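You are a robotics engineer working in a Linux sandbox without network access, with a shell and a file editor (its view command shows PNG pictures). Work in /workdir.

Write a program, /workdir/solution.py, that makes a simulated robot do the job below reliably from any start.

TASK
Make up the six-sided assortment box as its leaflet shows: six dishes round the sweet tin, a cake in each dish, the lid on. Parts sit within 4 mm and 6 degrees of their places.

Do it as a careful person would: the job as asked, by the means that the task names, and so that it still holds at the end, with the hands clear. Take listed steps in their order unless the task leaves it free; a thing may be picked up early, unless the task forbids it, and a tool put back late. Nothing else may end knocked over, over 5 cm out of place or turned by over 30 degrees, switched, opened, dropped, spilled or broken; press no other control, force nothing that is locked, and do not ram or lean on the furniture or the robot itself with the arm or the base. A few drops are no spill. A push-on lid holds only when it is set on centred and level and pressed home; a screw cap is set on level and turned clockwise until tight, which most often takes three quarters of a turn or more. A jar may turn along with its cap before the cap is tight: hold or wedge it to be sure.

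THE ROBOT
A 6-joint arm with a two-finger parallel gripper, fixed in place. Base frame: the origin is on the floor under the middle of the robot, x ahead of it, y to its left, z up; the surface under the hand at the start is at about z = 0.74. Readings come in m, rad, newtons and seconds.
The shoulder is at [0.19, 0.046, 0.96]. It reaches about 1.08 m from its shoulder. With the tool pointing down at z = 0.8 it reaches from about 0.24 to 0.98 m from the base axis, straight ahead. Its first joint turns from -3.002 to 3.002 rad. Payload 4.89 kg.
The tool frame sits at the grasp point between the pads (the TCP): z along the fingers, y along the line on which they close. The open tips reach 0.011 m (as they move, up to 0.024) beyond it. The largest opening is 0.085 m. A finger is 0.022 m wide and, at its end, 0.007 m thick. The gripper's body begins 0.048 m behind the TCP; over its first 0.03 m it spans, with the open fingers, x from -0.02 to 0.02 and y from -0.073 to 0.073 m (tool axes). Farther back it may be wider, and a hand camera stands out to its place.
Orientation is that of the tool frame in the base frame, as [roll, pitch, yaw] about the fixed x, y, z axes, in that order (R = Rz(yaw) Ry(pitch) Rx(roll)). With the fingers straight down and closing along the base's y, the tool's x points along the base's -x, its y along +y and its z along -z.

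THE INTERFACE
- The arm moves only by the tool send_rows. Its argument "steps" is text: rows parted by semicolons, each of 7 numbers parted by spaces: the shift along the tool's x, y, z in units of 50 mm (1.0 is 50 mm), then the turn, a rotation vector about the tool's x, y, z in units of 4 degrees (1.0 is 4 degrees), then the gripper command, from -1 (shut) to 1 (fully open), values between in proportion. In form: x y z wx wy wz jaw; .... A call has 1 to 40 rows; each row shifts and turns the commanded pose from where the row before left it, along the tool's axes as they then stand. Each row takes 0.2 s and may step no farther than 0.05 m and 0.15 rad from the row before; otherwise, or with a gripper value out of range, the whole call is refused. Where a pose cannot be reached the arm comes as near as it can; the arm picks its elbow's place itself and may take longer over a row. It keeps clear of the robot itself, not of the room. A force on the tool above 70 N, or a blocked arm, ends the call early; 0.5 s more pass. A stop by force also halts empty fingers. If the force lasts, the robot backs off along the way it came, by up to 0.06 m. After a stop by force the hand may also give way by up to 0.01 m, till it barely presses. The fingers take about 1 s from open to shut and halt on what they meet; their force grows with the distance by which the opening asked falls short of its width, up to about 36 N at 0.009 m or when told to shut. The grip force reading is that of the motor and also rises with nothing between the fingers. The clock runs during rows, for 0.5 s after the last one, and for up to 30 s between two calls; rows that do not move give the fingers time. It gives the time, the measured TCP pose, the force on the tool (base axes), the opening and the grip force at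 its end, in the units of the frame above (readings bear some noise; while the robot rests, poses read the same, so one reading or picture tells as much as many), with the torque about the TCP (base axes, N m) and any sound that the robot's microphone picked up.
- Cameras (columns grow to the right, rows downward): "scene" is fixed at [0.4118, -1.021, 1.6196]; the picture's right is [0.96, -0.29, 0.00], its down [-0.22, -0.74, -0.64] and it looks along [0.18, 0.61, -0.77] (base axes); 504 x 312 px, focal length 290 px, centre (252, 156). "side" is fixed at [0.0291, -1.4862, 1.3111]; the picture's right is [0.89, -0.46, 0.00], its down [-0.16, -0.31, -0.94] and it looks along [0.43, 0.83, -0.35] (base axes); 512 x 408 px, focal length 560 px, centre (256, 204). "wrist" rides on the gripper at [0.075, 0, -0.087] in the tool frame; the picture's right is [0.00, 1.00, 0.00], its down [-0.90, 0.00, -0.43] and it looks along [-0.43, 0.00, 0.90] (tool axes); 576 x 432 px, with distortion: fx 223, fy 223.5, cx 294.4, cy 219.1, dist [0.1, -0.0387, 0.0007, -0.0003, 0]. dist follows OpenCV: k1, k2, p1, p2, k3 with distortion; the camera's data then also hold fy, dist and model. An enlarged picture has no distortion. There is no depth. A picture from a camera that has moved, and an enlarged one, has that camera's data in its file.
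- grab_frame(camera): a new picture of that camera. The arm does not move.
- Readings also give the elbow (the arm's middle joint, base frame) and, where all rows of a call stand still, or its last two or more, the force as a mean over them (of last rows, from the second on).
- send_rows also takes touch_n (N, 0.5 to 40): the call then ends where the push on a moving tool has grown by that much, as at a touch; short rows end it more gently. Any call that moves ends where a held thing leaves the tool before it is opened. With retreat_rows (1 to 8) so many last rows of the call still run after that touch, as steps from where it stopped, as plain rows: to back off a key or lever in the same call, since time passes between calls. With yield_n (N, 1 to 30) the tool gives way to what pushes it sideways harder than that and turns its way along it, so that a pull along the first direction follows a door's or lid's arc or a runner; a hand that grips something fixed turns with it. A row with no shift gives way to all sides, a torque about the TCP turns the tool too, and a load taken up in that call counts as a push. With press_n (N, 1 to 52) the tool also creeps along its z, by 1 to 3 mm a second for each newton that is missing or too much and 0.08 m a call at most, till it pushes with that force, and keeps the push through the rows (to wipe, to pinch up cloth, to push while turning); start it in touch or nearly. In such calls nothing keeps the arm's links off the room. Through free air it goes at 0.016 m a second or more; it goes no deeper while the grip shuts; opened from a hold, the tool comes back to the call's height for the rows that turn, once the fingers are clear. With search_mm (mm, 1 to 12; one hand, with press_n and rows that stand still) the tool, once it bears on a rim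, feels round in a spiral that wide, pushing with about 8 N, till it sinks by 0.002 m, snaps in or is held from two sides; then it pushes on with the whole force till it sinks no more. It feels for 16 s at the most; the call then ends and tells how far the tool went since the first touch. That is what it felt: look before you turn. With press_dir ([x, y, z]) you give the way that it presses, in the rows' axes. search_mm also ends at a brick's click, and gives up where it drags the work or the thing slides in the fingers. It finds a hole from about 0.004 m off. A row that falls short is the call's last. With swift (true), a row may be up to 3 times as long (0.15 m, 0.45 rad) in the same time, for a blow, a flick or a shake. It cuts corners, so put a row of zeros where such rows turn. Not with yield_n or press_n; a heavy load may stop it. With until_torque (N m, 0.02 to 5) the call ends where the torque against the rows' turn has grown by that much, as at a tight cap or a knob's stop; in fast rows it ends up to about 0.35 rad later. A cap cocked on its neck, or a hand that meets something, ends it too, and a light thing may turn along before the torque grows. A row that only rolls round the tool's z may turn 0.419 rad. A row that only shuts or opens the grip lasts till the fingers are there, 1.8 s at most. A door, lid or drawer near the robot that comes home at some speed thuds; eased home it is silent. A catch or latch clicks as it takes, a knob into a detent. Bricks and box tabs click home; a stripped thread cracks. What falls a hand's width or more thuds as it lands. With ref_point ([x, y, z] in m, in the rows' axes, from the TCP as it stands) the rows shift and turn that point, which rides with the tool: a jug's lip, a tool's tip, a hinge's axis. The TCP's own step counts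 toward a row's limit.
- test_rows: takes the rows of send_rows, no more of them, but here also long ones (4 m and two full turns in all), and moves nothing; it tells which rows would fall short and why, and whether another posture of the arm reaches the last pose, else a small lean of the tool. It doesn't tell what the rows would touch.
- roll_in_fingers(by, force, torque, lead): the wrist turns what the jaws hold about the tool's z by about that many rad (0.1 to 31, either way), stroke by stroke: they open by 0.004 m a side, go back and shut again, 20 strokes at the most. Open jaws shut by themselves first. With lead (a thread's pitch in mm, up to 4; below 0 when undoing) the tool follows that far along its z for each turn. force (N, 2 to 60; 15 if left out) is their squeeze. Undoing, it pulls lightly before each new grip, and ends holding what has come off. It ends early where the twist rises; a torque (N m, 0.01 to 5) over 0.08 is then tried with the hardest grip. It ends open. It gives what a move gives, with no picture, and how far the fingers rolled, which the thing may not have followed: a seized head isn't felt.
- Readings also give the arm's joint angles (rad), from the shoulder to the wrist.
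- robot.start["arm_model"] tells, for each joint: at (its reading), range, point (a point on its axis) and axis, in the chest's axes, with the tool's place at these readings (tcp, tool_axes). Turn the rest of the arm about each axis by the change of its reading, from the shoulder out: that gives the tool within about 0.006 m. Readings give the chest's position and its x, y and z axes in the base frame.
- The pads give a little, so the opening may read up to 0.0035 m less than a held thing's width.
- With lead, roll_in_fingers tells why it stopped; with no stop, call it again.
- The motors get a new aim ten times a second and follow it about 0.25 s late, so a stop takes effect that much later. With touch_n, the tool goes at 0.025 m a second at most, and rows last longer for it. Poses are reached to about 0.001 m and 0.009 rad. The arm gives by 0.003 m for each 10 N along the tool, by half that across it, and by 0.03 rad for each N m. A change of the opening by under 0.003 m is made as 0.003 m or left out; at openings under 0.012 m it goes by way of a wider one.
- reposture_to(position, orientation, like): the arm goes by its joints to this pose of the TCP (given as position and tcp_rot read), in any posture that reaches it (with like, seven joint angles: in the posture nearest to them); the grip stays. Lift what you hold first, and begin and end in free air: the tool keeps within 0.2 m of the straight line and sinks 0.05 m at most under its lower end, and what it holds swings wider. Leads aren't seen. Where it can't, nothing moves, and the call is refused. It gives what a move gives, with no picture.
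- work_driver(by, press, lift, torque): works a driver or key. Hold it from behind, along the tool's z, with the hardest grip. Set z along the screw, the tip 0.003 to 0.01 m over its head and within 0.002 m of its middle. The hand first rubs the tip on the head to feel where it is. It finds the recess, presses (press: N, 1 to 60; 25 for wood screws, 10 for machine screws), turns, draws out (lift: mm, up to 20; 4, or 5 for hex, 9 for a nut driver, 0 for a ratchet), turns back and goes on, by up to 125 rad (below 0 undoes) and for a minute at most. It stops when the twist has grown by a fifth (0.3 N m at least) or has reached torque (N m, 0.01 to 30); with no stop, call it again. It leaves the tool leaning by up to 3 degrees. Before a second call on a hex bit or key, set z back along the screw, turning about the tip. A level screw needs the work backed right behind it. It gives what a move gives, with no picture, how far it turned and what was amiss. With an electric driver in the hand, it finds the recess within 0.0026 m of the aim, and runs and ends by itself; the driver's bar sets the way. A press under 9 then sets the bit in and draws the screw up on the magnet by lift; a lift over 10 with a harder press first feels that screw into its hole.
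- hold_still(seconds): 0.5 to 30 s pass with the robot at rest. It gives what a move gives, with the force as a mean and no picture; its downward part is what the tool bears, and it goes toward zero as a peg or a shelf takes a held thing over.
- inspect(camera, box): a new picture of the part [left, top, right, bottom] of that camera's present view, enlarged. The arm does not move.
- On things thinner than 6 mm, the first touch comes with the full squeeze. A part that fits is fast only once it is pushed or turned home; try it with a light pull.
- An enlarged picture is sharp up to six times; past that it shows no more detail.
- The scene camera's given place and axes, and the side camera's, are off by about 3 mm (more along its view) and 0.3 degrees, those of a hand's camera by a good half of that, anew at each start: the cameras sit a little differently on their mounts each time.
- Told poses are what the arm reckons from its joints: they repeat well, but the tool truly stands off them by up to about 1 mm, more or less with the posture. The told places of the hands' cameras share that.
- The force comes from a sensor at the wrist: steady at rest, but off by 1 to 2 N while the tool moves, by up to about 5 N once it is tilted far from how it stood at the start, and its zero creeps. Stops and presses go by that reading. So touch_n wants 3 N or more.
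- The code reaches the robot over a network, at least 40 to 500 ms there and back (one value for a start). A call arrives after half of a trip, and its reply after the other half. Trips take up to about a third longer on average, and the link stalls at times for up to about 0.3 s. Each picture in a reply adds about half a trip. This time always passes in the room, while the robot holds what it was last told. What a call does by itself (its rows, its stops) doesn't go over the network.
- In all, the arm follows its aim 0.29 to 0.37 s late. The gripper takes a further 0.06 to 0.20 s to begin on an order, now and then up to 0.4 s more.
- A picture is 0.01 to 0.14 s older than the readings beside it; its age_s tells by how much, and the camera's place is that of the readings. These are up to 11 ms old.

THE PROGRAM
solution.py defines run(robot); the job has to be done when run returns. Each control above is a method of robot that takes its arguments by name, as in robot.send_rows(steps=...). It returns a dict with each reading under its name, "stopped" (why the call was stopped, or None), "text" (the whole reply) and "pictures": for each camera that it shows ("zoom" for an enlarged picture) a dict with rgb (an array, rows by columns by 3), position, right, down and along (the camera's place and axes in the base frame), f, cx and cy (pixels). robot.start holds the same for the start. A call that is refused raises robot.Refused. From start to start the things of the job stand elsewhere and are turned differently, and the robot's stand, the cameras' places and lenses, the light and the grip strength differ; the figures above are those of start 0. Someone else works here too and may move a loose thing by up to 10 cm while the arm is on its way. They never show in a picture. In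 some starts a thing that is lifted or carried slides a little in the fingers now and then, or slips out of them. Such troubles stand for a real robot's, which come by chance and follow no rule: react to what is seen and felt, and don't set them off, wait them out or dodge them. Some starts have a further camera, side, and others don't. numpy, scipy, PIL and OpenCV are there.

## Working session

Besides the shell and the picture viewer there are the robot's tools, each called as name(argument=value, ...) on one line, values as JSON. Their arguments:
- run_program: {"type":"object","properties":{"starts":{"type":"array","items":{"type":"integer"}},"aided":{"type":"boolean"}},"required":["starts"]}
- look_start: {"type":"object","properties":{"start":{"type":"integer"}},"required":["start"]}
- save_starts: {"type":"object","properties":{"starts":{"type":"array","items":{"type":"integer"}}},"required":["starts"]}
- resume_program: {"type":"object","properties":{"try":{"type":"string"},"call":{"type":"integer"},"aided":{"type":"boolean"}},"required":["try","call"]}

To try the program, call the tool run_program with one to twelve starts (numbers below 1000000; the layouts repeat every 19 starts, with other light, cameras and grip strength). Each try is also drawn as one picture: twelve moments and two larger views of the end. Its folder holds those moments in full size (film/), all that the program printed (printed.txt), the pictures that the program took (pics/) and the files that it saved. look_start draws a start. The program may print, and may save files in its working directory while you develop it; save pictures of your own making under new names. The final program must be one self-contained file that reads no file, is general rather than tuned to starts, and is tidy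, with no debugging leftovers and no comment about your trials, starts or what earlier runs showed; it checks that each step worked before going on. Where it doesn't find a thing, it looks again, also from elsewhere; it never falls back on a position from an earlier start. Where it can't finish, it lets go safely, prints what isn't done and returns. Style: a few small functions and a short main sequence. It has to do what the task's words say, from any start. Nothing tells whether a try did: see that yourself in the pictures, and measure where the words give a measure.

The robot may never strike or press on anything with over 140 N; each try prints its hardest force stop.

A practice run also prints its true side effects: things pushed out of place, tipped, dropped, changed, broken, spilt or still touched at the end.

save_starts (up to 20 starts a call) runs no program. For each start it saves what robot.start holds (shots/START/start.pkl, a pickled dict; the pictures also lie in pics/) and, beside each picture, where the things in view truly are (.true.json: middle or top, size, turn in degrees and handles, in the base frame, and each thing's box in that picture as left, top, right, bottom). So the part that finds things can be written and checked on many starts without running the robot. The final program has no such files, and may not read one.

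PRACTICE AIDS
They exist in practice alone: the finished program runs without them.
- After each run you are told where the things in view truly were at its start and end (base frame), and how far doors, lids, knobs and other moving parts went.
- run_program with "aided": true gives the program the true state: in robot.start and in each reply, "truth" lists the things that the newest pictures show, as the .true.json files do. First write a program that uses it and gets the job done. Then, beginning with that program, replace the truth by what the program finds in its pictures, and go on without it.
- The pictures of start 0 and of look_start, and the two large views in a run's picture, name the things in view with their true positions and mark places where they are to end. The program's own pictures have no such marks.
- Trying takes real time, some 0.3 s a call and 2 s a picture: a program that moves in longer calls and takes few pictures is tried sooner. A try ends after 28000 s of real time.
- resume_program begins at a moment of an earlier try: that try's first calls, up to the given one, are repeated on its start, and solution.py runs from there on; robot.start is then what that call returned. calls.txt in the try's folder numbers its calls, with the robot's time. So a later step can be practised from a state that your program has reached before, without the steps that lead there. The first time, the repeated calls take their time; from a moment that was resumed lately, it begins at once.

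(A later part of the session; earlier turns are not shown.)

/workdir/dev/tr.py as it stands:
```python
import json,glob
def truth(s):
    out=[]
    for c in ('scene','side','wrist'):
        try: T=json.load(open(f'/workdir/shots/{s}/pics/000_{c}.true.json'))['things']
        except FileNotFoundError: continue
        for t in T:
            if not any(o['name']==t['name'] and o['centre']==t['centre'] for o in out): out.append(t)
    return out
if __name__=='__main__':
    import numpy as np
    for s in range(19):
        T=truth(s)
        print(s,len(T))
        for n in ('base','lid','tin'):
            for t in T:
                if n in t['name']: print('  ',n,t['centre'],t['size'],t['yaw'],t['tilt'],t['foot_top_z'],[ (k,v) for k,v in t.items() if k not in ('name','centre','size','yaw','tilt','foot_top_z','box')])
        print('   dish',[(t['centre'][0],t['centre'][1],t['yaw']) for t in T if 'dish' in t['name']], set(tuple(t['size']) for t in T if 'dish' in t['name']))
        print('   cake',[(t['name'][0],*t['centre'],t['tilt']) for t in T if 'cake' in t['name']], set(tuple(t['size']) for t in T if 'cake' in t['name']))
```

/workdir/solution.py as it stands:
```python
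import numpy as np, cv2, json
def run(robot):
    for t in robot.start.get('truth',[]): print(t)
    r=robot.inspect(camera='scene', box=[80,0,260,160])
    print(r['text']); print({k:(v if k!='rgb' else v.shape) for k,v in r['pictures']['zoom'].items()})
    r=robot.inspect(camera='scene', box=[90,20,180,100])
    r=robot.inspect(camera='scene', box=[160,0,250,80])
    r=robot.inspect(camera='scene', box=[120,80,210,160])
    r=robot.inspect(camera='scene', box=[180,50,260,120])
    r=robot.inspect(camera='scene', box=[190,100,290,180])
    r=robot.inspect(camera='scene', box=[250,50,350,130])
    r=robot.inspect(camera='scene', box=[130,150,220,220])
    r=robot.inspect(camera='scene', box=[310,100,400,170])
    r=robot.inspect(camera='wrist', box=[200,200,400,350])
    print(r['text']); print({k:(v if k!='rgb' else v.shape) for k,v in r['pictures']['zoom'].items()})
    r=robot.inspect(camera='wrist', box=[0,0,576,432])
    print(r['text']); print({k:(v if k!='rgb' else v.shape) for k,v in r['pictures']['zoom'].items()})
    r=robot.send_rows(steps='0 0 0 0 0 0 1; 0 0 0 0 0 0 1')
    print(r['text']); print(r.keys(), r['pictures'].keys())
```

View /workdir/dev/z.png

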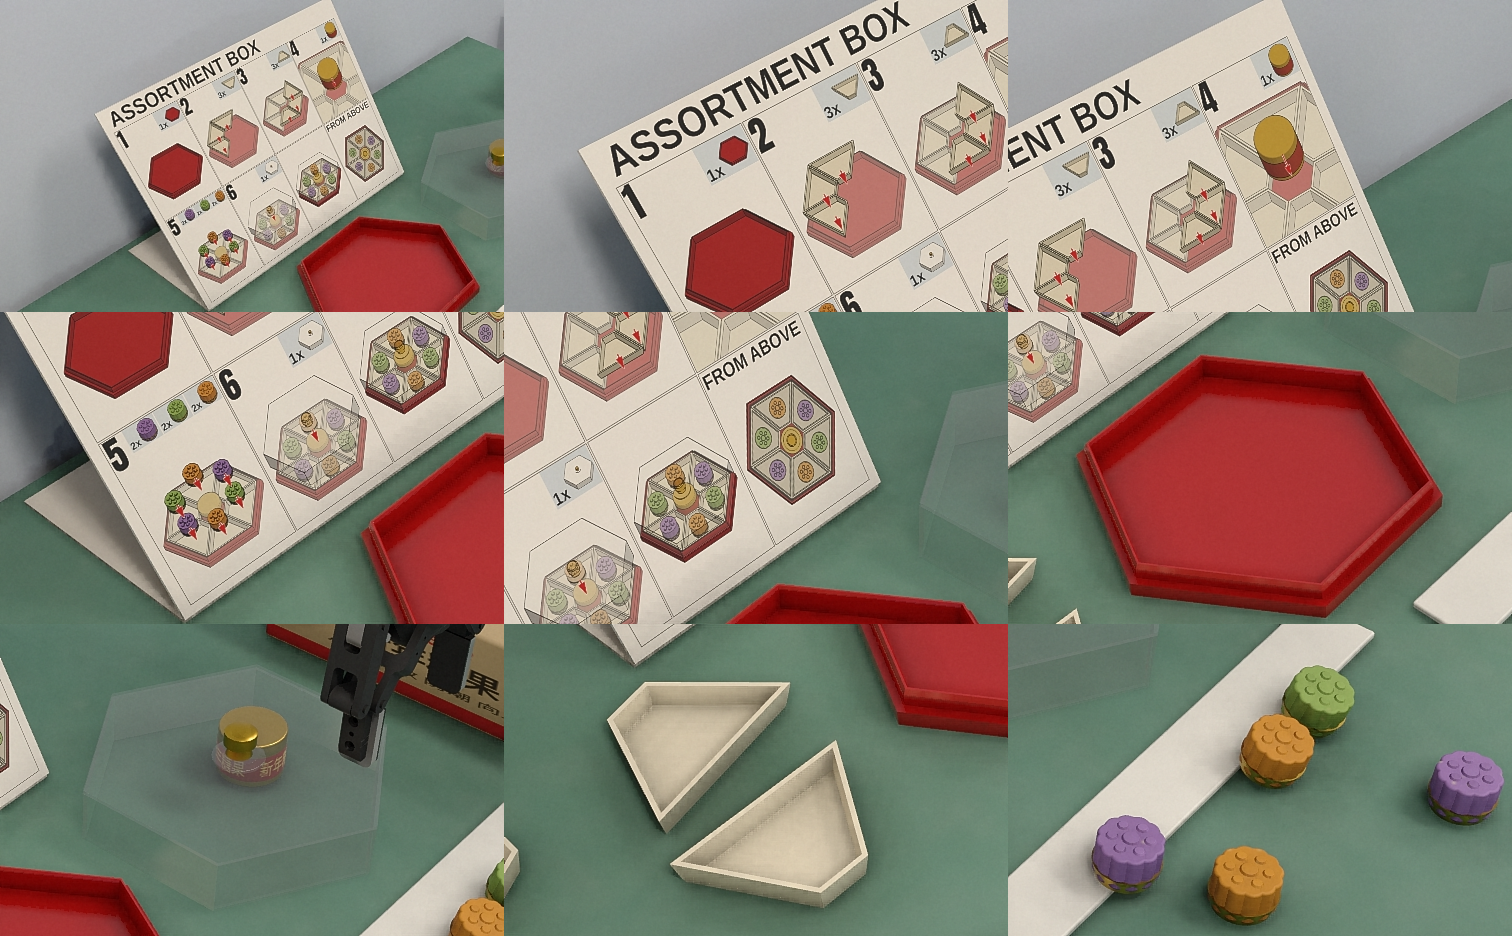

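View /workdir/runs/002_start4/film.png

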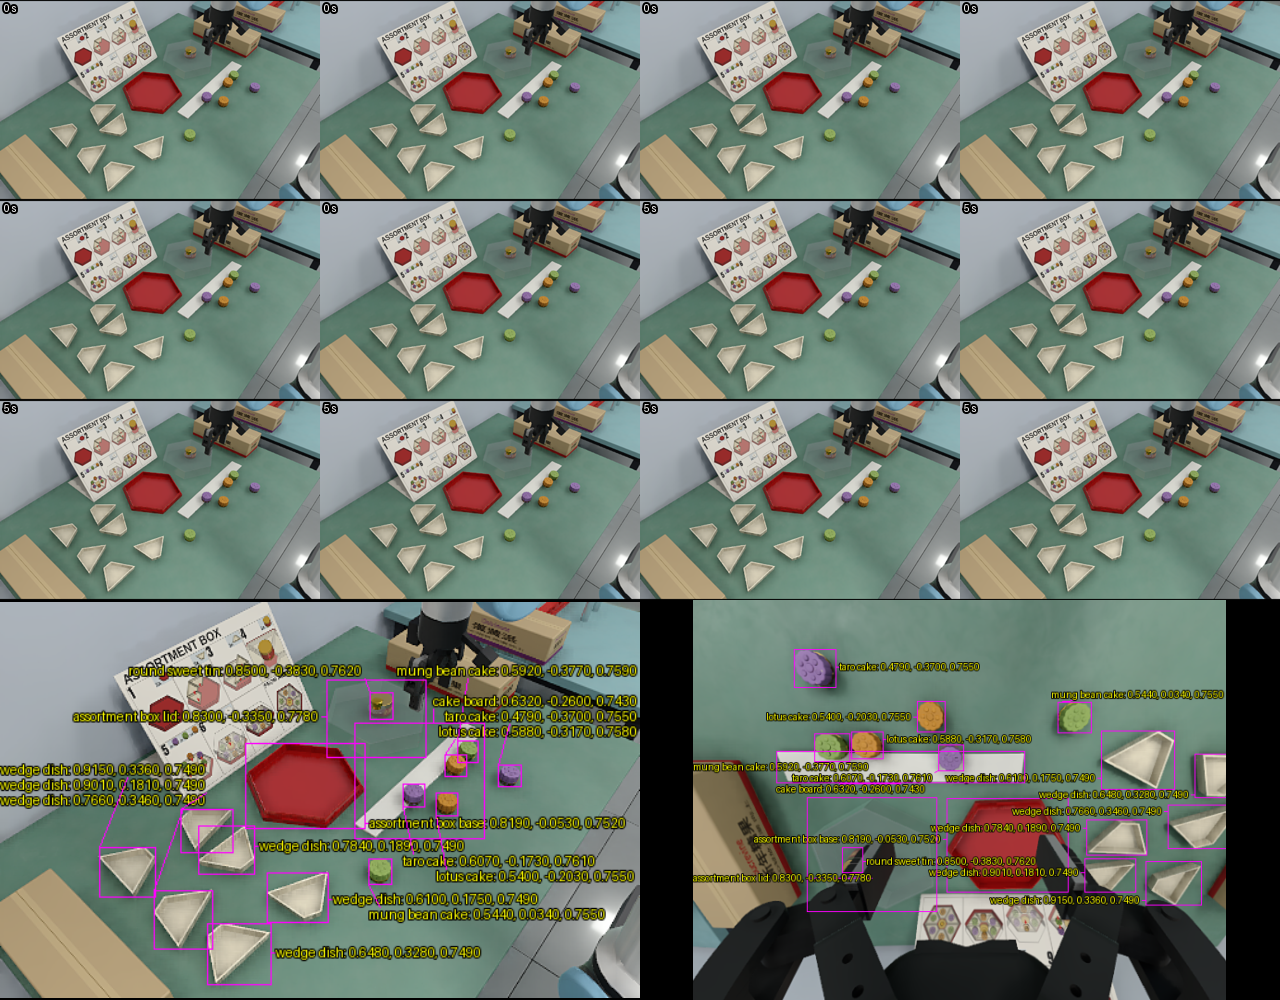

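```bash
cd /workdir; python3 - <<'E'
import pickle,numpy as np,sys
sys.path.insert(0,'dev')
from tr import truth
for s in range(19):
    d=pickle.load(open(f'shots/{s}/start.pkl','rb'))
    T=truth(s)
    r=lambda t:round(float(np.hypot(t['centre'][0]-0.06,t['centre'][1])),3)
    print(s,d['chest position'],d['arm_model']['point'][0],{n:max(r(t) for t in T if n in t['name']) for n in('base','dish','lid','tin','cake')}, min(r(t) for t in T))
E
cat > dev/elib.py <<'E'
import numpy as np, cv2, pickle
from scipy.spatial.transform import Rotation as Rot
def down(yaw,tilt=0.0):
    # camera stands on the side opposite to heading yaw; tilt leans the fingers toward the heading
    return Rot.from_euler('z',yaw).as_matrix()@Rot.from_euler('y',-tilt).as_matrix()@np.diag([-1.,1,-1])
class A:
    def __init__(s,robot):
        s.robot=robot; s.r=robot.start; s.jaw=1.0; s.log=[]
    @property
    def p(s): return np.array(s.r['position'],float)
    @property
    def R(s): return Rot.from_euler('xyz',s.r['tcp_rot']).as_matrix()
    def move(s,p,R=None,step=0.04,ast=0.13,hold=1,**kw):
        p=np.array(p,float); R=s.R if R is None else R
        p0,R0=s.p,s.R
        w=Rot.from_matrix(R0.T@R).as_rotvec()
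        n=int(max(1,np.ceil(np.linalg.norm(p-p0)/step),np.ceil(np.linalg.norm(w)/ast)))
        rows=[]
        for i in range(n):
            Ri=R0@Rot.from_rotvec(w*i/n).as_matrix()
            rows.append([*(Ri.T@(p-p0)/n/0.05),*(np.degrees(w/n)/4),s.jaw])
        rows+=[[0]*6+[s.jaw]]*hold
        for k in range(0,len(rows),40):
            s.r=s.robot.send_rows(steps='; '.join(' '.join('%.5f'%v for v in r) for r in rows[k:k+40]),**kw)
        print('move',np.round(p,4),'err',np.round((s.p-p)*1000,1),np.round(Rot.from_matrix(s.R@R.T).as_rotvec(),4),s.r['stopped'],s.r['ft_force'],s.r['finger_gap'],s.r['finger_force'],s.r['joint angles'],s.r['t'])
    def grip(s,gap,n=1):
        s.jaw=float(np.clip(gap/0.085*2-1,-1,1))
        s.r=s.robot.send_rows(steps='; '.join(['0 0 0 0 0 0 %.5f'%s.jaw]*n))
        print('grip',gap,s.r['finger_gap'],s.r['finger_force'],s.r['ft_force'],s.r.get('mean force'),s.r['position'],s.r['t'])
    def snap(s,tag,box=None,cam='wrist'):
        r=s.robot.inspect(camera=cam,box=[int(v) for v in box]) if box is not None else s.robot.grab_frame(camera=cam)
        pic=list(r['pictures'].values())[0]
        s.log.append(dict(tag=tag,pic=pic,p=s.p,R=s.R,truth=r.get('truth'),gap=s.r['finger_gap'],q=s.r['joint angles']))
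        return pic
    def zoom(s,tag,X,rad):
        R,p=s.R,s.p
        c=p+R@[0.075,0,-0.087]; v=R.T@(np.array(X)-c)
        z=v@[-0.43,0,0.903]; x=v[1]/z; y=v@[-0.903,0,-0.43]/z
        r2=x*x+y*y; k=1+0.1*r2-0.0387*r2*r2
        u,w=294.4+223*x*k,219.1+223*y*k; h=223*rad/z
        return s.snap(tag,[max(0,u-h),max(0,w-h*.75),min(576,u+h),min(432,w+h*.75)])
    def save(s): pickle.dump(s.log,open('log.pkl','wb'))
def thing(T,n,k=0): return [t for t in T if n in t['name']][k]
E
cat dev/elib.py > solution.py; cat >> solution.py <<'E'
def run(robot):
    a=A(robot); T=robot.start['truth']
    try:
        b=np.array(thing(T,'base')['centre'])
        a.move([b[0]+0.02,b[1],0.98],down(0,0.5))
        a.move([b[0]+0.08,b[1]-0.05,0.90],down(0,0.7))
        print(a.r['text'])
        a.snap('leaf')
        for box in ([100,100,300,250],[250,100,450,250],[100,220,300,370],[250,220,450,370]): a.snap('leaf',box)
        a.move([b[0]-0.02,b[1],0.92],down(0,0))
        for yaw in (0,1.2,2.4,1.2,0,-1.2):
            a.move([b[0]+0.03*np.cos(yaw),b[1]+0.03*np.sin(yaw),0.87],down(yaw,0))
            a.snap('base')
        a.move([0.6,0.0,0.9],down(0))
        c=np.array(thing(T,'mung',1)['centre']); print(c)
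        a.move(c+[0,0,0.07],down(0)); a.snap('cake'); a.zoom('cake',c,0.04)
        a.grip(0.06)
        a.move([c[0],c[1],0.775],down(0)); a.snap('cake')
        for g in (0.052,0.049,0.046,0.043,0.040,0.037):
            a.grip(g,3)
            print(a.r['text'])
        a.snap('cake'); a.snap('cake',[300,140,380,200],'scene')
        a.move([c[0],c[1],0.80],down(0)); a.snap('cake')
        a.move([c[0],c[1],0.775],down(0))
        a.grip(0.06,2)
        a.move(c+[0,0,0.07],down(0)); a.zoom('cake',c,0.04)
    finally: a.save()
E
```

```text
0 [-0.0001, -0.0001, 0.9599] [0.06, 0.0, 0.0] {'base': 0.842, 'dish': 0.843, 'lid': 0.998, 'tin': 1.023, 'cake': 0.895} 0.468
1 [-0.0001, 0.0001, 0.9599] [0.06, 0.0, 0.0] {'base': 0.709, 'dish': 0.991, 'lid': 0.743, 'tin': 0.757, 'cake': 0.576} 0.422
2 [0.0001, -0.0, 0.96] [0.06, 0.0, 0.0] {'base': 0.769, 'dish': 0.933, 'lid': 0.928, 'tin': 0.93, 'cake': 0.84} 0.384
3 [0.0, 0.0, 0.9601] [0.06, 0.0, 0.0] {'base': 0.767, 'dish': 1.009, 'lid': 0.821, 'tin': 0.57, 'cake': 0.702} 0.471
4 [-0.0001, 0.0001, 0.96] [0.06, 0.0, 0.0] {'base': 0.761, 'dish': 0.919, 'lid': 0.84, 'tin': 0.878, 'cake': 0.652} 0.485
5 [-0.0, -0.0, 0.96] [0.06, 0.0, 0.0] {'base': 0.698, 'dish': 1.023, 'lid': 0.743, 'tin': 0.427, 'cake': 0.568} 0.427
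6 [-0.0001, -0.0001, 0.96] [0.06, 0.0, 0.0] {'base': 0.781, 'dish': 0.957, 'lid': 0.928, 'tin': 0.992, 'cake': 0.861} 0.346
7 [0.0001, -0.0001, 0.96] [0.06, 0.0, 0.0] {'base': 0.737, 'dish': 0.979, 'lid': 0.861, 'tin': 0.665, 'cake': 0.75} 0.438
8 [-0.0, 0.0001, 0.9601] [0.06, 0.0, 0.0] {'base': 0.768, 'dish': 1.011, 'lid': 0.861, 'tin': 0.884, 'cake': 0.693} 0.415
9 [-0.0001, 0.0002, 0.9599] [0.06, 0.0, 0.0] {'base': 0.835, 'dish': 0.888, 'lid': 0.953, 'tin': 0.928, 'cake': 0.876} 0.531
10 [0.0, -0.0001, 0.9599] [0.06, 0.0, 0.0] {'base': 0.705, 'dish': 0.99, 'lid': 0.78, 'tin': 0.715, 'cake': 0.546} 0.402
11 [-0.0001, -0.0001, 0.9598] [0.06, 0.0, 0.0] {'base': 0.816, 'dish': 0.921, 'lid': 0.994, 'tin': 0.946, 'cake': 0.778} 0.531
12 [-0.0001, -0.0002, 0.9601] [0.06, 0.0, 0.0] {'base': 0.7, 'dish': 0.973, 'lid': 0.757, 'tin': 0.767, 'cake': 0.553} 0.405
13 [-0.0, -0.0001, 0.96] [0.06, 0.0, 0.0] {'base': 0.722, 'dish': 0.938, 'lid': 0.743, 'tin': 0.768, 'cake': 0.55} 0.394
14 [-0.0002, -0.0001, 0.96] [0.06, 0.0, 0.0] {'base': 0.697, 'dish': 0.942, 'lid': 0.774, 'tin': 0.786, 'cake': 0.651} 0.432
15 [0.0001, -0.0, 0.9598] [0.06, 0.0, 0.0] {'base': 0.755, 'dish': 1.019, 'lid': 0.805, 'tin': 0.432, 'cake': 0.634} 0.421
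16 [-0.0001, -0.0002, 0.9598] [0.06, 0.0, 0.0] {'base': 0.78, 'dish': 0.871, 'lid': 0.928, 'tin': 0.922, 'cake': 0.852} 0.422
17 [-0.0002, 0.0, 0.9601] [0.06, 0.0, 0.0] {'base': 0.707, 'dish': 0.872, 'lid': 0.816, 'tin': 0.711, 'cake': 0.558} 0.389
18 [0.0001, -0.0001, 0.9601] [0.06, 0.0, 0.0] {'base': 0.817, 'dish': 0.881, 'lid': 1.004, 'tin': 1.003, 'cake': 0.943} 0.446
```

run_program(starts=[4], aided=true)

```text
start 4: the program ran to its end; ended at 54 s after 41 calls; force stops 0; side effects: none; picture: runs/004_start4/film.png
truly, at the start (base frame, m): assortment box base middle [0.819, -0.053, 0.752], turned -88.0 degrees; wedge dish middle [0.61, 0.175, 0.749], turned -116.0 degrees; wedge dish middle [0.648, 0.328, 0.749], turned 89.0 degrees; wedge dish middle [0.784, 0.189, 0.749], turned -92.0 degrees; wedge dish middle [0.766, 0.346, 0.749], turned 111.0 degrees; wedge dish middle [0.901, 0.181, 0.749], turned 101.0 degrees; wedge dish middle [0.915, 0.336, 0.749], turned -3.0 degrees; lotus cake middle [0.588, -0.317, 0.758], turned 86.0 degrees; mung bean cake middle [0.592, -0.377, 0.759], turned -90.0 degrees; taro cake middle [0.607, -0.173, 0.761], turned -2.0 degrees; lotus cake middle [0.54, -0.203, 0.755], turned 115.0 degrees; mung bean cake middle [0.544, 0.034, 0.755], turned -130.0 degrees; taro cake middle [0.479, -0.37, 0.755], turned 155.0 degrees; round sweet tin middle [0.85, -0.383, 0.762], turned -81.0 degrees; assortment box lid middle [0.83, -0.335, 0.778], turned -60.0 degrees; cake board middle [0.632, -0.26, 0.743], turned -90.0 degrees
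truly, at the end (base frame, m): assortment box base middle [0.819, -0.053, 0.752], turned -88.0 degrees; wedge dish middle [0.61, 0.175, 0.749], turned -116.0 degrees; wedge dish middle [0.648, 0.328, 0.749], turned 89.0 degrees; wedge dish middle [0.784, 0.189, 0.749], turned -92.0 degrees; wedge dish middle [0.766, 0.346, 0.749], turned 111.0 degrees; wedge dish middle [0.901, 0.181, 0.749], turned 101.0 degrees; wedge dish middle [0.915, 0.336, 0.749], turned -3.0 degrees; lotus cake middle [0.588, -0.317, 0.758], turned 86.0 degrees; mung bean cake middle [0.592, -0.377, 0.759], turned -90.0 degrees; taro cake middle [0.607, -0.173, 0.761], turned -2.0 degrees; lotus cake middle [0.54, -0.203, 0.755], turned 115.0 degrees; mung bean cake middle [0.544, 0.034, 0.755], turned -130.0 degrees; taro cake middle [0.479, -0.37, 0.755], turned 155.0 degrees; round sweet tin middle [0.85, -0.383, 0.762], turned -81.0 degrees; assortment box lid middle [0.83, -0.335, 0.778], turned -60.0 degrees; cake board middle [0.632, -0.26, 0.743], turned -90.0 degrees
 2.602, 1.578, -0.206]
elbow: [0.2221, -0.027, 1.3519]
joints allow a turn about the tool's z of: [3.142, -2.793]
chest position: [-0.0001, 0.0001, 0.96]
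chest axes: [[1.0, 0.0, 0.0], [0.0, 1.0, 0.0], [0.0, 0.0, 1.0]]
grip 0.043 0.0432 0.1 [-0.2, 0.2, 0.0] [-0.16, 0.26, 0.23] [0.544, 0.0343, 0.7747] 42.2
t: 42.2
position: [0.544, 0.0343, 0.7747]
tcp_rot: [-3.135, 0.002, -3.142]
ft_force: [-0.2, 0.2, 0.0]
mean force: [-0.16, 0.26, 0.23]
torque: [-0.02, -0.03, 0.02]
finger_gap: 0.0432
finger_force: 0.1
joint angles: [-0.206, 0.396, 0.0, 2.203, 2.602, 1.578, -0.206]
elbow: [0.2221, -0.027, 1.3519]
joints allow a turn about the tool's z of: [3.142, -2.793]
chest position: [-0.0001, 0.0001, 0.96]
chest axes: [[1.0, 0.0, 0.0], [0.0, 1.0, 0.0], [0.0, 0.0, 1.0]]
grip 0.04 0.0483 0.8 [-0.1, 0.5, 0.1] [-0.23, 0.29, 0.6] [0.544, 0.0342, 0.775] 44.2
t: 44.2
position: [0.544, 0.0342, 0.775]
tcp_rot: [-3.135, 0.002, -3.142]
ft_force: [-0.1, 0.5, 0.1]
mean force: [-0.23, 0.29, 0.6]
torque: [-0.06, -0.01, 0.02]
finger_gap: 0.0483
finger_force: 0.8
joint angles: [-0.206, 0.394, 0.0, 2.203, 2.601, 1.578, -0.206]
elbow: [0.2211, -0.027, 1.352]
joints allow a turn about the tool's z of: [3.142, -2.793]
chest position: [-0.0001, 0.0001, 0.96]
chest axes: [[1.0, 0.0, 0.0], [0.0, 1.0, 0.0], [0.0, 0.0, 1.0]]
stopped in row 3: the held thing left the tool; the commanded pose is now the measured one
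grip 0.037 0.0343 0.2 [-0.2, 0.2, 0.4] [-0.34, 0.4, 1.66] [0.5441, 0.034, 0.7756] 46.9
t: 46.9
position: [0.5441, 0.034, 0.7756]
tcp_rot: [-3.133, 0.002, -3.142]
ft_force: [-0.2, 0.2, 0.4]
mean force: [-0.34, 0.4, 1.66]
torque: [-0.03, -0.03, 0.02]
finger_gap: 0.0343
finger_force: 0.2
joint angles: [-0.204, 0.394, 0.0, 2.203, 2.601, 1.58, -0.204]
elbow: [0.2211, -0.0261, 1.3519]
joints allow a turn about the tool's z of: [3.142, -2.793]
chest position: [-0.0001, 0.0001, 0.96]
chest axes: [[1.0, 0.0, 0.0], [0.0, 1.0, 0.0], [0.0, 0.0, 1.0]]
move [0.544 0.034 0.8  ] err [-0.1  0.2 -0.6] [0.0036 0.     0.0006] None [-0.2, 0.4, -0.2] 0.0381 2.3 [-0.211, 0.333, 0.0, 2.192, 2.525, 1.567, -0.211] 48.8
move [0.544 0.034 0.775] err [0.2 0.  0.7] [-0.0036  0.005  -0.0006] None [0.4, -0.1, 1.1] 0.0381 2.4 [-0.208, 0.394, 0.0, 2.199, 2.59, 1.576, -0.208] 50.5
grip 0.06 0.0599 0.1 [0.1, 0.0, 0.4] [0.1, 0.02, 0.53] [0.5442, 0.034, 0.7757] 52.2
move [0.544 0.034 0.825] err [-0.3  0.2 -0.9] [ 0.0016 -0.002  -0.0004] None [0.1, 0.4, -0.3] 0.0599 0.1 [-0.211, 0.278, 0.0, 2.175, 2.454, 1.569, -0.211] 53.7
```

```bash
cd /workdir; grep -E '^(move|grip|stopped)' runs/004_start4/printed.txt; ls runs/004_start4; cat > dev/show.py <<'E'
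import pickle,sys,numpy as np,cv2
L=pickle.load(open(sys.argv[1]+'/log.pkl','rb'))
idx=[int(v) for v in sys.argv[2].split(',')]
nc=int(sys.argv[3]) if len(sys.argv)>3 else 3
ims=[]
for i in idx:
    im=cv2.resize(L[i]['pic']['rgb'],(576,432)).copy(); cv2.putText(im,f"{i} {L[i]['tag']}",(5,20),0,.6,(255,255,0),2); ims.append(im)
while len(ims)%nc: ims.append(ims[0]*0)
cv2.imwrite('/workdir/dev/z.png',np.vstack([np.hstack(ims[k:k+nc]) for k in range(0,len(ims),nc)])[...,::-1])
print(len(L))
E
python3 dev/show.py runs/004_start4 0,1,2,3,4,5
```

```text
move [ 0.839 -0.053  0.98 ] err [ 0.1  0.4 -0.2] [-0.0005  0.003  -0.0039] None [0.0, 0.1, 1.2] 0.0853 0.1 [-0.281, 0.531, 0.0, 1.518, 2.531, 1.44, -0.246] 2.4
move [ 0.899 -0.103  0.9  ] err [-0.2 -0.2  0.4] [ 0.0027 -0.002   0.0039] None [0.2, 0.9, 1.8] 0.0853 0.0 [-0.347, 0.761, 0.0, 1.485, 2.915, 1.344, -0.272] 4.1
move [ 0.799 -0.053  0.92 ] err [ 0.1 -0.1 -0.2] [-0.0056  0.002   0.0036] None [0.0, -0.2, -0.1] 0.0853 0.1 [-0.251, 0.66, 0.0, 1.26, 1.92, 1.576, -0.255] 8.0
move [ 0.849 -0.053  0.87 ] err [ 0.4  0.4 -0.4] [ 0.0016 -0.005  -0.0056] None [0.0, 0.3, 0.0] 0.0853 0.0 [-0.237, 0.822, 0.0, 1.107, 1.934, 1.569, -0.232] 9.5
move [ 0.8299 -0.025   0.87  ] err [ 0.1 -0.3  0. ] [ 0.0017 -0.0013  0.0026] None [0.0, -0.1, -0.4] 0.0853 0.2 [-0.208, 0.773, 0.0, 1.196, 1.969, 1.569, -1.412] 12.9
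move [ 0.7969 -0.0327  0.87  ] err [-0.8 -0.7  0.5] [0.0025 0.0004 0.0016] None [0.3, 0.4, -0.1] 0.0853 0.0 [-0.229, 0.698, 0.0, 1.33, 2.028, 1.567, -2.632] 16.4
move [ 0.8299 -0.025   0.87  ] err [ 0.5  0.3 -1.4] [-0.0015  0.0044  0.0006] None [-0.3, 0.1, -0.1] 0.0853 0.1 [-0.206, 0.778, 0.0, 1.189, 1.963, 1.573, -1.407] 19.8
move [ 0.849 -0.053  0.87 ] err [-0.3 -0.7  0.5] [-0.0016 -0.004  -0.0004] None [0.1, 0.1, 0.1] 0.0853 0.0 [-0.237, 0.822, 0.0, 1.107, 1.932, 1.571, -0.239] 23.2
move [ 0.8299 -0.081   0.87  ] err [-0.2  0.3 -0.1] [-0.0021 -0.0002 -0.0026] None [0.2, 0.3, 0.1] 0.0853 0.1 [-0.278, 0.784, 0.0, 1.18, 1.963, 1.573, 0.923] 26.6
move [0.6 0.  0.9] err [-0.1 -0.2 -0.4] [0.0006 0.004  0.0006] None [0.1, 0.1, 0.1] 0.0853 0.0 [-0.251, 0.251, 0.0, 1.944, 2.194, 1.573, -0.251] 30.0
move [0.544 0.034 0.825] err [ 0.  -0.1  0.7] [ 0.0056 -0.002  -0.0006] None [0.3, 0.0, 0.3] 0.0853 0.0 [-0.213, 0.274, 0.0, 2.173, 2.449, 1.566, -0.213] 31.7
grip 0.06 0.0605 0.1 [0.4, 0.0, 0.3] [0.19, 0.15, 0.17] [0.544, 0.0338, 0.8258] 33.9
move [0.544 0.034 0.775] err [ 0.   0.1 -0.3] [-0.0066  0.     -0.0004] None [-0.1, 0.2, 0.1] 0.0605 0.2 [-0.206, 0.396, 0.0, 2.203, 2.601, 1.578, -0.206] 35.4
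grip 0.052 0.0524 0.1 [0.0, 0.2, 0.4] [-0.11, 0.26, 0.21] [0.544, 0.0343, 0.7747] 37.7
grip 0.049 0.0491 0.1 [0.0, 0.3, 0.1] [-0.16, 0.25, 0.24] [0.544, 0.0343, 0.7747] 39.2
grip 0.046 0.0464 0.1 [-0.4, 0.1, 0.3] [-0.15, 0.25, 0.25] [0.544, 0.0343, 0.7747] 40.7
grip 0.043 0.0432 0.1 [-0.2, 0.2, 0.0] [-0.16, 0.26, 0.23] [0.544, 0.0343, 0.7747] 42.2
grip 0.04 0.0483 0.8 [-0.1, 0.5, 0.1] [-0.23, 0.29, 0.6] [0.544, 0.0342, 0.775] 44.2
stopped in row 3: the held thing left the tool; the commanded pose is now the measured one
grip 0.037 0.0343 0.2 [-0.2, 0.2, 0.4] [-0.34, 0.4, 1.66] [0.5441, 0.034, 0.7756] 46.9
move [0.544 0.034 0.8  ] err [-0.1  0.2 -0.6] [0.0036 0.     0.0006] None [-0.2, 0.4, -0.2] 0.0381 2.3 [-0.211, 0.333, 0.0, 2.192, 2.525, 1.567, -0.211] 48.8
move [0.544 0.034 0.775] err [0.2 0.  0.7] [-0.0036  0.005  -0.0006] None [0.4, -0.1, 1.1] 0.0381 2.4 [-0.208, 0.394, 0.0, 2.199, 2.59, 1.576, -0.208] 50.5
grip 0.06 0.0599 0.1 [0.1, 0.0, 0.4] [0.1, 0.02, 0.53] [0.5442, 0.034, 0.7757] 52.2
move [0.544 0.034 0.825] err [-0.3  0.2 -0.9] [ 0.0016 -0.002  -0.0004] None [0.1, 0.4, -0.3] 0.0599 0.1 [-0.211, 0.278, 0.0, 2.175, 2.454, 1.569, -0.211] 53.7
calls.txt
film
film.png
log.pkl
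pics
printed.txt
solution.py
18
```

View /workdir/dev/z.png

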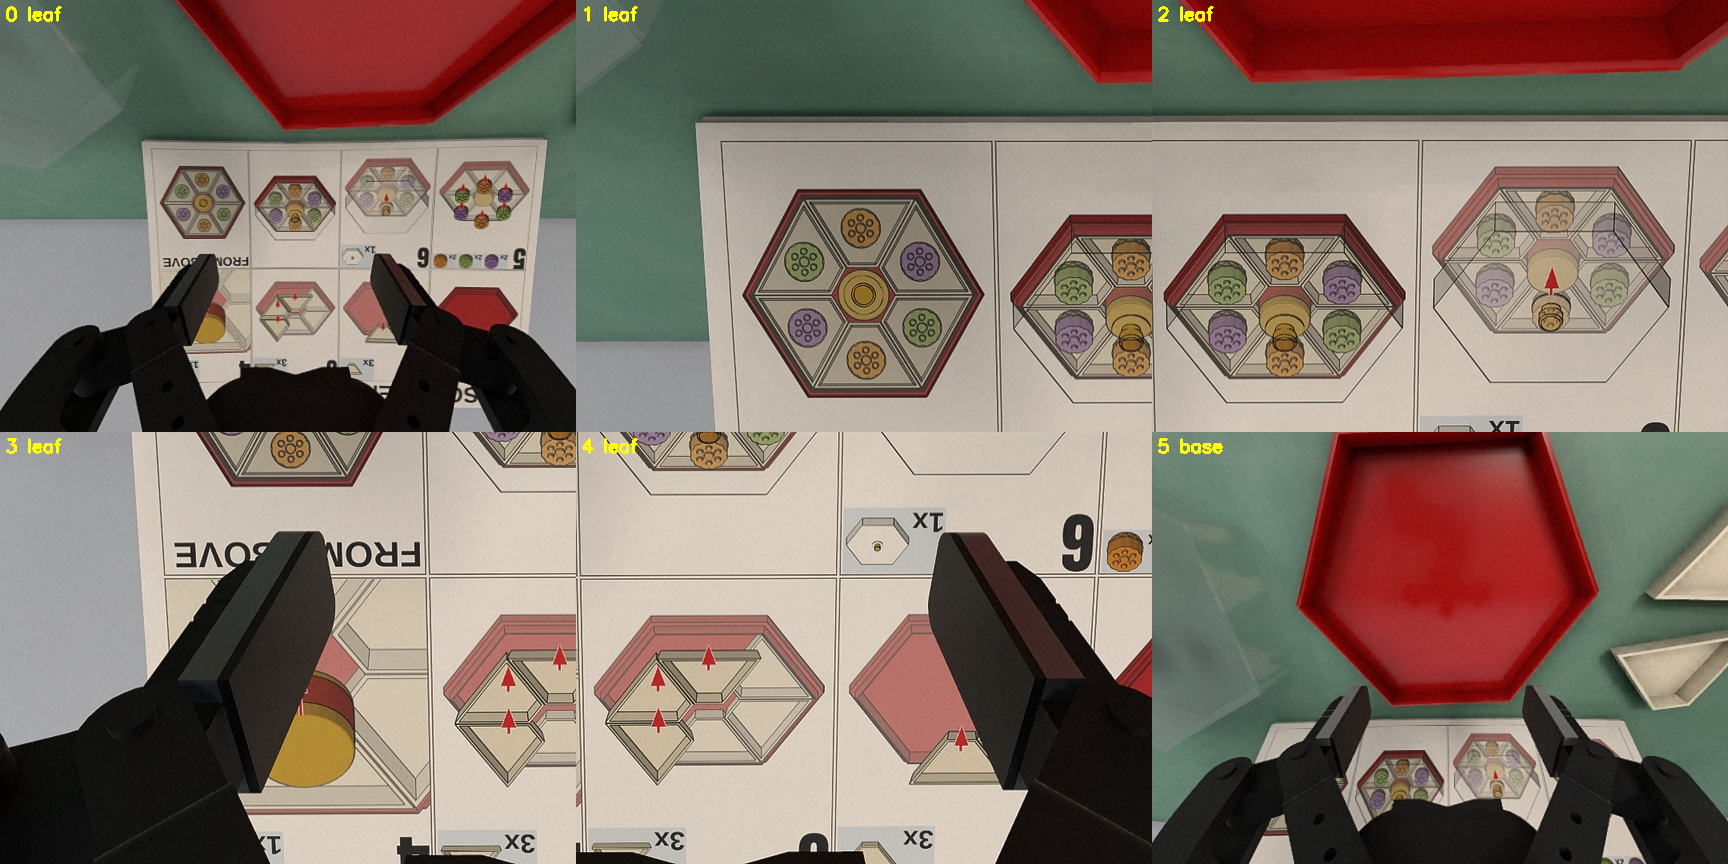

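```bash
cd /workdir; python3 dev/show.py runs/004_start4 11,12,13,14,16,17; cat runs/004_start4/calls.txt | tail -20
```

```text
18
22 31.7 s send_rows
23 32.0 s grab_frame
24 32.3 s inspect
25 33.9 s send_rows
26 35.4 s send_rows
27 35.6 s grab_frame
28 37.7 s send_rows
29 39.2 s send_rows
30 40.7 s send_rows
31 42.2 s send_rows
32 44.2 s send_rows
33 46.9 s send_rows
34 47.1 s grab_frame
35 47.4 s inspect
36 48.8 s send_rows
37 49.1 s grab_frame
38 50.5 s send_rows
39 52.2 s send_rows
40 53.7 s send_rows
41 53.9 s inspect
```

View /workdir/dev/z.png

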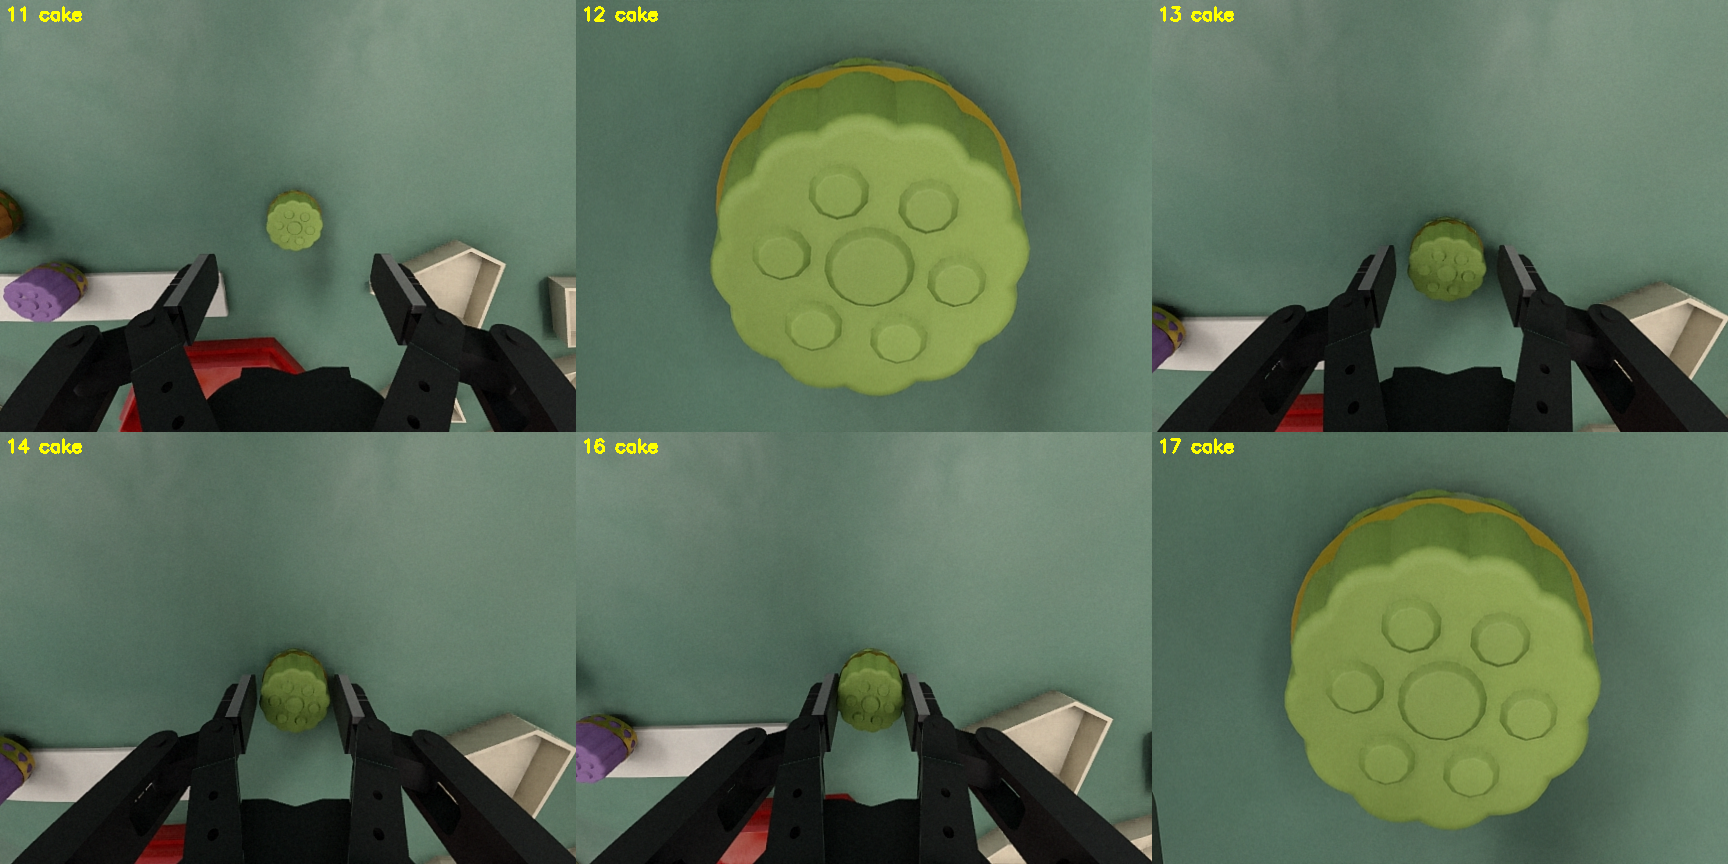

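```bash
cd /workdir; cat dev/elib.py > solution.py; cat >> solution.py <<'E'
def run(robot):
    a=A(robot); T=robot.start['truth']
    try:
        b=np.array(thing(T,'base')['centre'])
        d=np.array(thing(T,'dish',0)['centre'])
        a.move([d[0],d[1],0.95],down(0))
        for yaw,h in ((0,.83),(1.4,.83),(2.7,.81),(1.0,.86),(-0.6,.81),(-1.9,.83)):
            a.move([d[0]+0.02*np.cos(yaw),d[1]+0.02*np.sin(yaw),h],down(yaw,0))
            a.zoom('dish',d,0.095)
        a.move([d[0],d[1],0.9],down(0))
        # base from outside and above
        for (x,y,z,yaw,tilt) in ((b[0]-0.10,b[1],0.86,0,0.0),(b[0]-0.07,b[1]+0.10,0.86,-0.9,0.0),(b[0]-0.07,b[1]-0.10,0.88,0.9,0.0),(b[0]+0.0,b[1],0.92,0,0),(b[0],b[1],0.92,1.57,0),(b[0],b[1],0.92,-1.57,0)):
            a.move([x,y,z],down(yaw,tilt)); a.zoom('base',b,0.19)
        a.move([b[0]-0.16,b[1],0.82],down(0,0.3)); a.zoom('corner',b+[-0.118,0.068,0],0.03); a.zoom('corner',b+[-0.118,-0.068,0],0.03)
        l=np.array(thing(T,'lid')['centre'])
        a.move([l[0]-0.16,l[1]+0.1,0.9],down(0))
        for (x,y,z,yaw,tilt) in ((l[0]-0.12,l[1],0.88,0,0.0),(l[0]-0.02,l[1],0.93,0,0.0),(l[0]-0.03,l[1]+0.02,0.93,-1.2,0.0),(l[0]-0.03,l[1]+0.0,0.93,1.0,0.0)):
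            a.move([x,y,z],down(yaw,tilt)); a.zoom('lid',l,0.19); a.zoom('knob',l+[0,0,0.025],0.04); a.zoom('tin',thing(T,'tin')['centre'],0.06)
        a.move([0.6,0.0,0.9],down(0))
        c=np.array(thing(T,'mung',1)['centre']); print(c)
        a.move(c+[0,0,0.07],down(0)); a.grip(0.06)
        a.move([c[0],c[1],0.772],down(0))
        for g in (0.039,0.035,0.031,0.027,0.023,0.019):
            a.grip(g,1)
            for k in range(3):
                r=robot.hold_still(seconds=0.5); print('   hold',r['finger_gap'],r['finger_force'],r['stopped'])
            a.zoom('sq',c,0.04)
        a.grip(0.06,2)
        a.move(c+[0,0,0.07],down(0)); a.zoom('cake',c,0.04)
    finally: a.save()
E
```

```text
(no output)
```

run_program(starts=[4], aided=true)

```text
start 4: the program ran to its end; ended at 119 s after 83 calls; force stops 0; side effects: mung cake broken; picture: runs/005_start4/film.png
truly, at the start (base frame, m): assortment box base middle [0.819, -0.053, 0.752], turned -88.0 degrees; wedge dish middle [0.61, 0.175, 0.749], turned -116.0 degrees; wedge dish middle [0.648, 0.328, 0.749], turned 89.0 degrees; wedge dish middle [0.784, 0.189, 0.749], turned -92.0 degrees; wedge dish middle [0.766, 0.346, 0.749], turned 111.0 degrees; wedge dish middle [0.901, 0.181, 0.749], turned 101.0 degrees; wedge dish middle [0.915, 0.336, 0.749], turned -3.0 degrees; lotus cake middle [0.588, -0.317, 0.758], turned 86.0 degrees; mung bean cake middle [0.592, -0.377, 0.759], turned -90.0 degrees; taro cake middle [0.607, -0.173, 0.761], turned -2.0 degrees; lotus cake middle [0.54, -0.203, 0.755], turned 115.0 degrees; mung bean cake middle [0.544, 0.034, 0.755], turned -130.0 degrees; taro cake middle [0.479, -0.37, 0.755], turned 155.0 degrees; round sweet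 tin middle [0.85, -0.383, 0.762], turned -81.0 degrees; assortment box lid middle [0.83, -0.335, 0.778], turned -60.0 degrees; cake board middle [0.632, -0.26, 0.743], turned -90.0 degrees
truly, at the end (base frame, m): assortment box base middle [0.819, -0.053, 0.752], turned -88.0 degrees; wedge dish middle [0.61, 0.175, 0.749], turned -116.0 degrees; wedge dish middle [0.648, 0.328, 0.749], turned 89.0 degrees; wedge dish middle [0.784, 0.189, 0.749], turned -92.0 degrees; wedge dish middle [0.766, 0.346, 0.749], turned 111.0 degrees; wedge dish middle [0.901, 0.181, 0.749], turned 101.0 degrees; wedge dish middle [0.915, 0.336, 0.749], turned -3.0 degrees; lotus cake middle [0.588, -0.317, 0.758], turned 86.0 degrees; mung bean cake middle [0.592, -0.377, 0.759], turned -90.0 degrees; taro cake middle [0.607, -0.173, 0.761], turned -2.0 degrees; lotus cake middle [0.54, -0.203, 0.755], turned 115.0 degrees; mung bean cake middle [0.544, 0.034, 0.755], turned -130.0 degrees; taro cake middle [0.479, -0.37, 0.755], turned 155.0 degrees; round sweet tin middle [0.85, -0.383, 0.762], turned -81.0 degrees; assortment box lid middle [0.83, -0.335, 0.778], turned -60.0 degrees; cake board middle [0.632, -0.26, 0.743], turned -90.0 degrees
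2 [-0.574, 0.49, 0.0, 1.597, 2.084, 1.573, -0.578] 57.7
move [ 0.71  -0.335  0.88 ] err [ 0.  -0.3 -0.1] [ 0.0056 -0.     -0.0056] None [0.0, 0.3, -0.2] 0.0853 0.1 [-0.661, 0.675, 0.0, 1.342, 2.014, 1.566, -0.656] 59.4
move [ 0.81  -0.335  0.93 ] err [ 0.   1.3 -0.4] [0.0004 0.005  0.0036] None [-0.5, -0.2, -0.1] 0.0853 0.1 [-0.581, 0.867, 0.0, 0.864, 1.728, 1.574, -0.585] 62.1
move [ 0.8   -0.315  0.93 ] err [ 0.1  0.1 -0.2] [-0.0022 -0.0026 -0.0026] None [-0.5, 0.1, 0.0] 0.0853 0.1 [-0.569, 0.813, 0.0, 0.965, 1.782, 1.573, 0.634] 66.2
move [ 0.8   -0.335  0.93 ] err [ 0.  -0.1  0.1] [ 0.0008 -0.0024 -0.0014] None [-0.2, 0.3, -0.1] 0.0853 0.0 [-0.592, 0.836, 0.0, 0.922, 1.759, 1.569, -1.59] 71.8
move [0.6 0.  0.9] err [-1.3 -0.7 -0.7] [0.0006 0.     0.0006] None [0.1, 0.2, -0.3] 0.0853 0.1 [-0.253, 0.25, 0.0, 1.951, 2.199, 1.571, -0.253] 75.9
[0.544 0.034 0.755]
move [0.544 0.034 0.825] err [ 0.5 -0.7 -0.3] [0.0006 0.     0.0016] None [-0.1, 0.0, -0.1] 0.0853 0.0 [-0.211, 0.279, 0.0, 2.171, 2.449, 1.571, -0.211] 77.7
grip 0.06 0.0605 0.0 [0.1, 0.2, 0.2] [-0.04, -0.01, -0.07] [0.5445, 0.0333, 0.8247] 79.2
move [0.544 0.034 0.772] err [ 0.3 -0.2 -0.6] [-0.0056  0.     -0.0004] None [-0.3, 0.3, 0.2] 0.0605 0.0 [-0.208, 0.405, 0.0, 2.204, 2.609, 1.576, -0.208] 80.8
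grip 0.039 0.0405 2.4 [-0.3, 0.1, 1.4] [-0.21, 0.22, 0.63] [0.5443, 0.0339, 0.7718] 82.2
   hold 0.0405 1.5 None
   hold 0.0405 1.7 None
   hold 0.0405 1.1 None
grip 0.035 0.0367 4.6 [0.1, 0.4, 1.2] [-0.11, 0.24, 1.2] [0.5443, 0.0341, 0.7717] 87.5
   hold 0.0367 4.9 None
   hold 0.0367 4.5 None
   hold 0.0367 4.4 None
grip 0.031 0.0343 8.6 [-0.3, 0.7, 2.9] [-0.35, 0.38, 1.72] [0.5443, 0.0341, 0.7719] 93.5
   hold 0.0343 8.1 None
   hold 0.0343 8.5 None
   hold 0.0343 8.8 None
grip 0.027 0.0316 9.2 [-0.7, 0.6, 3.3] [-0.68, 0.39, 3.23] [0.5443, 0.0341, 0.7722] 99.4
   hold 0.0316 9.5 None
   hold 0.0316 9.8 None
   hold 0.0316 9.6 None
grip 0.023 0.0289 12.1 [-0.2, 0.6, 3.1] [-0.57, 0.4, 3.3] [0.5445, 0.0339, 0.7726] 105.3
   hold 0.0289 12.2 None
   hold 0.0289 12.4 None
   hold 0.0289 12.0 None
grip 0.019 0.0257 17.9 [-0.4, 0.6, 3.4] [-0.64, 0.39, 3.38] [0.5443, 0.0339, 0.7728] 111.0
   hold 0.0257 12.8 None
   hold 0.0257 13.0 None
   hold 0.0257 13.0 None
grip 0.06 0.0597 0.2 [-0.2, 0.0, 0.4] [-0.4, 0.1, 0.67] [0.5441, 0.034, 0.7716] 116.9
move [0.544 0.034 0.825] err [ 0.1  0.  -0.1] [0.0004 0.003  0.0016] None [-0.2, 0.0, -0.5] 0.0597 0.0 [-0.209, 0.278, 0.0, 2.169, 2.445, 1.571, -0.211] 118.4
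```

```bash
cd /workdir; python3 dev/show.py runs/005_start4 0,2,4,6,9,12
```

```text
33
```

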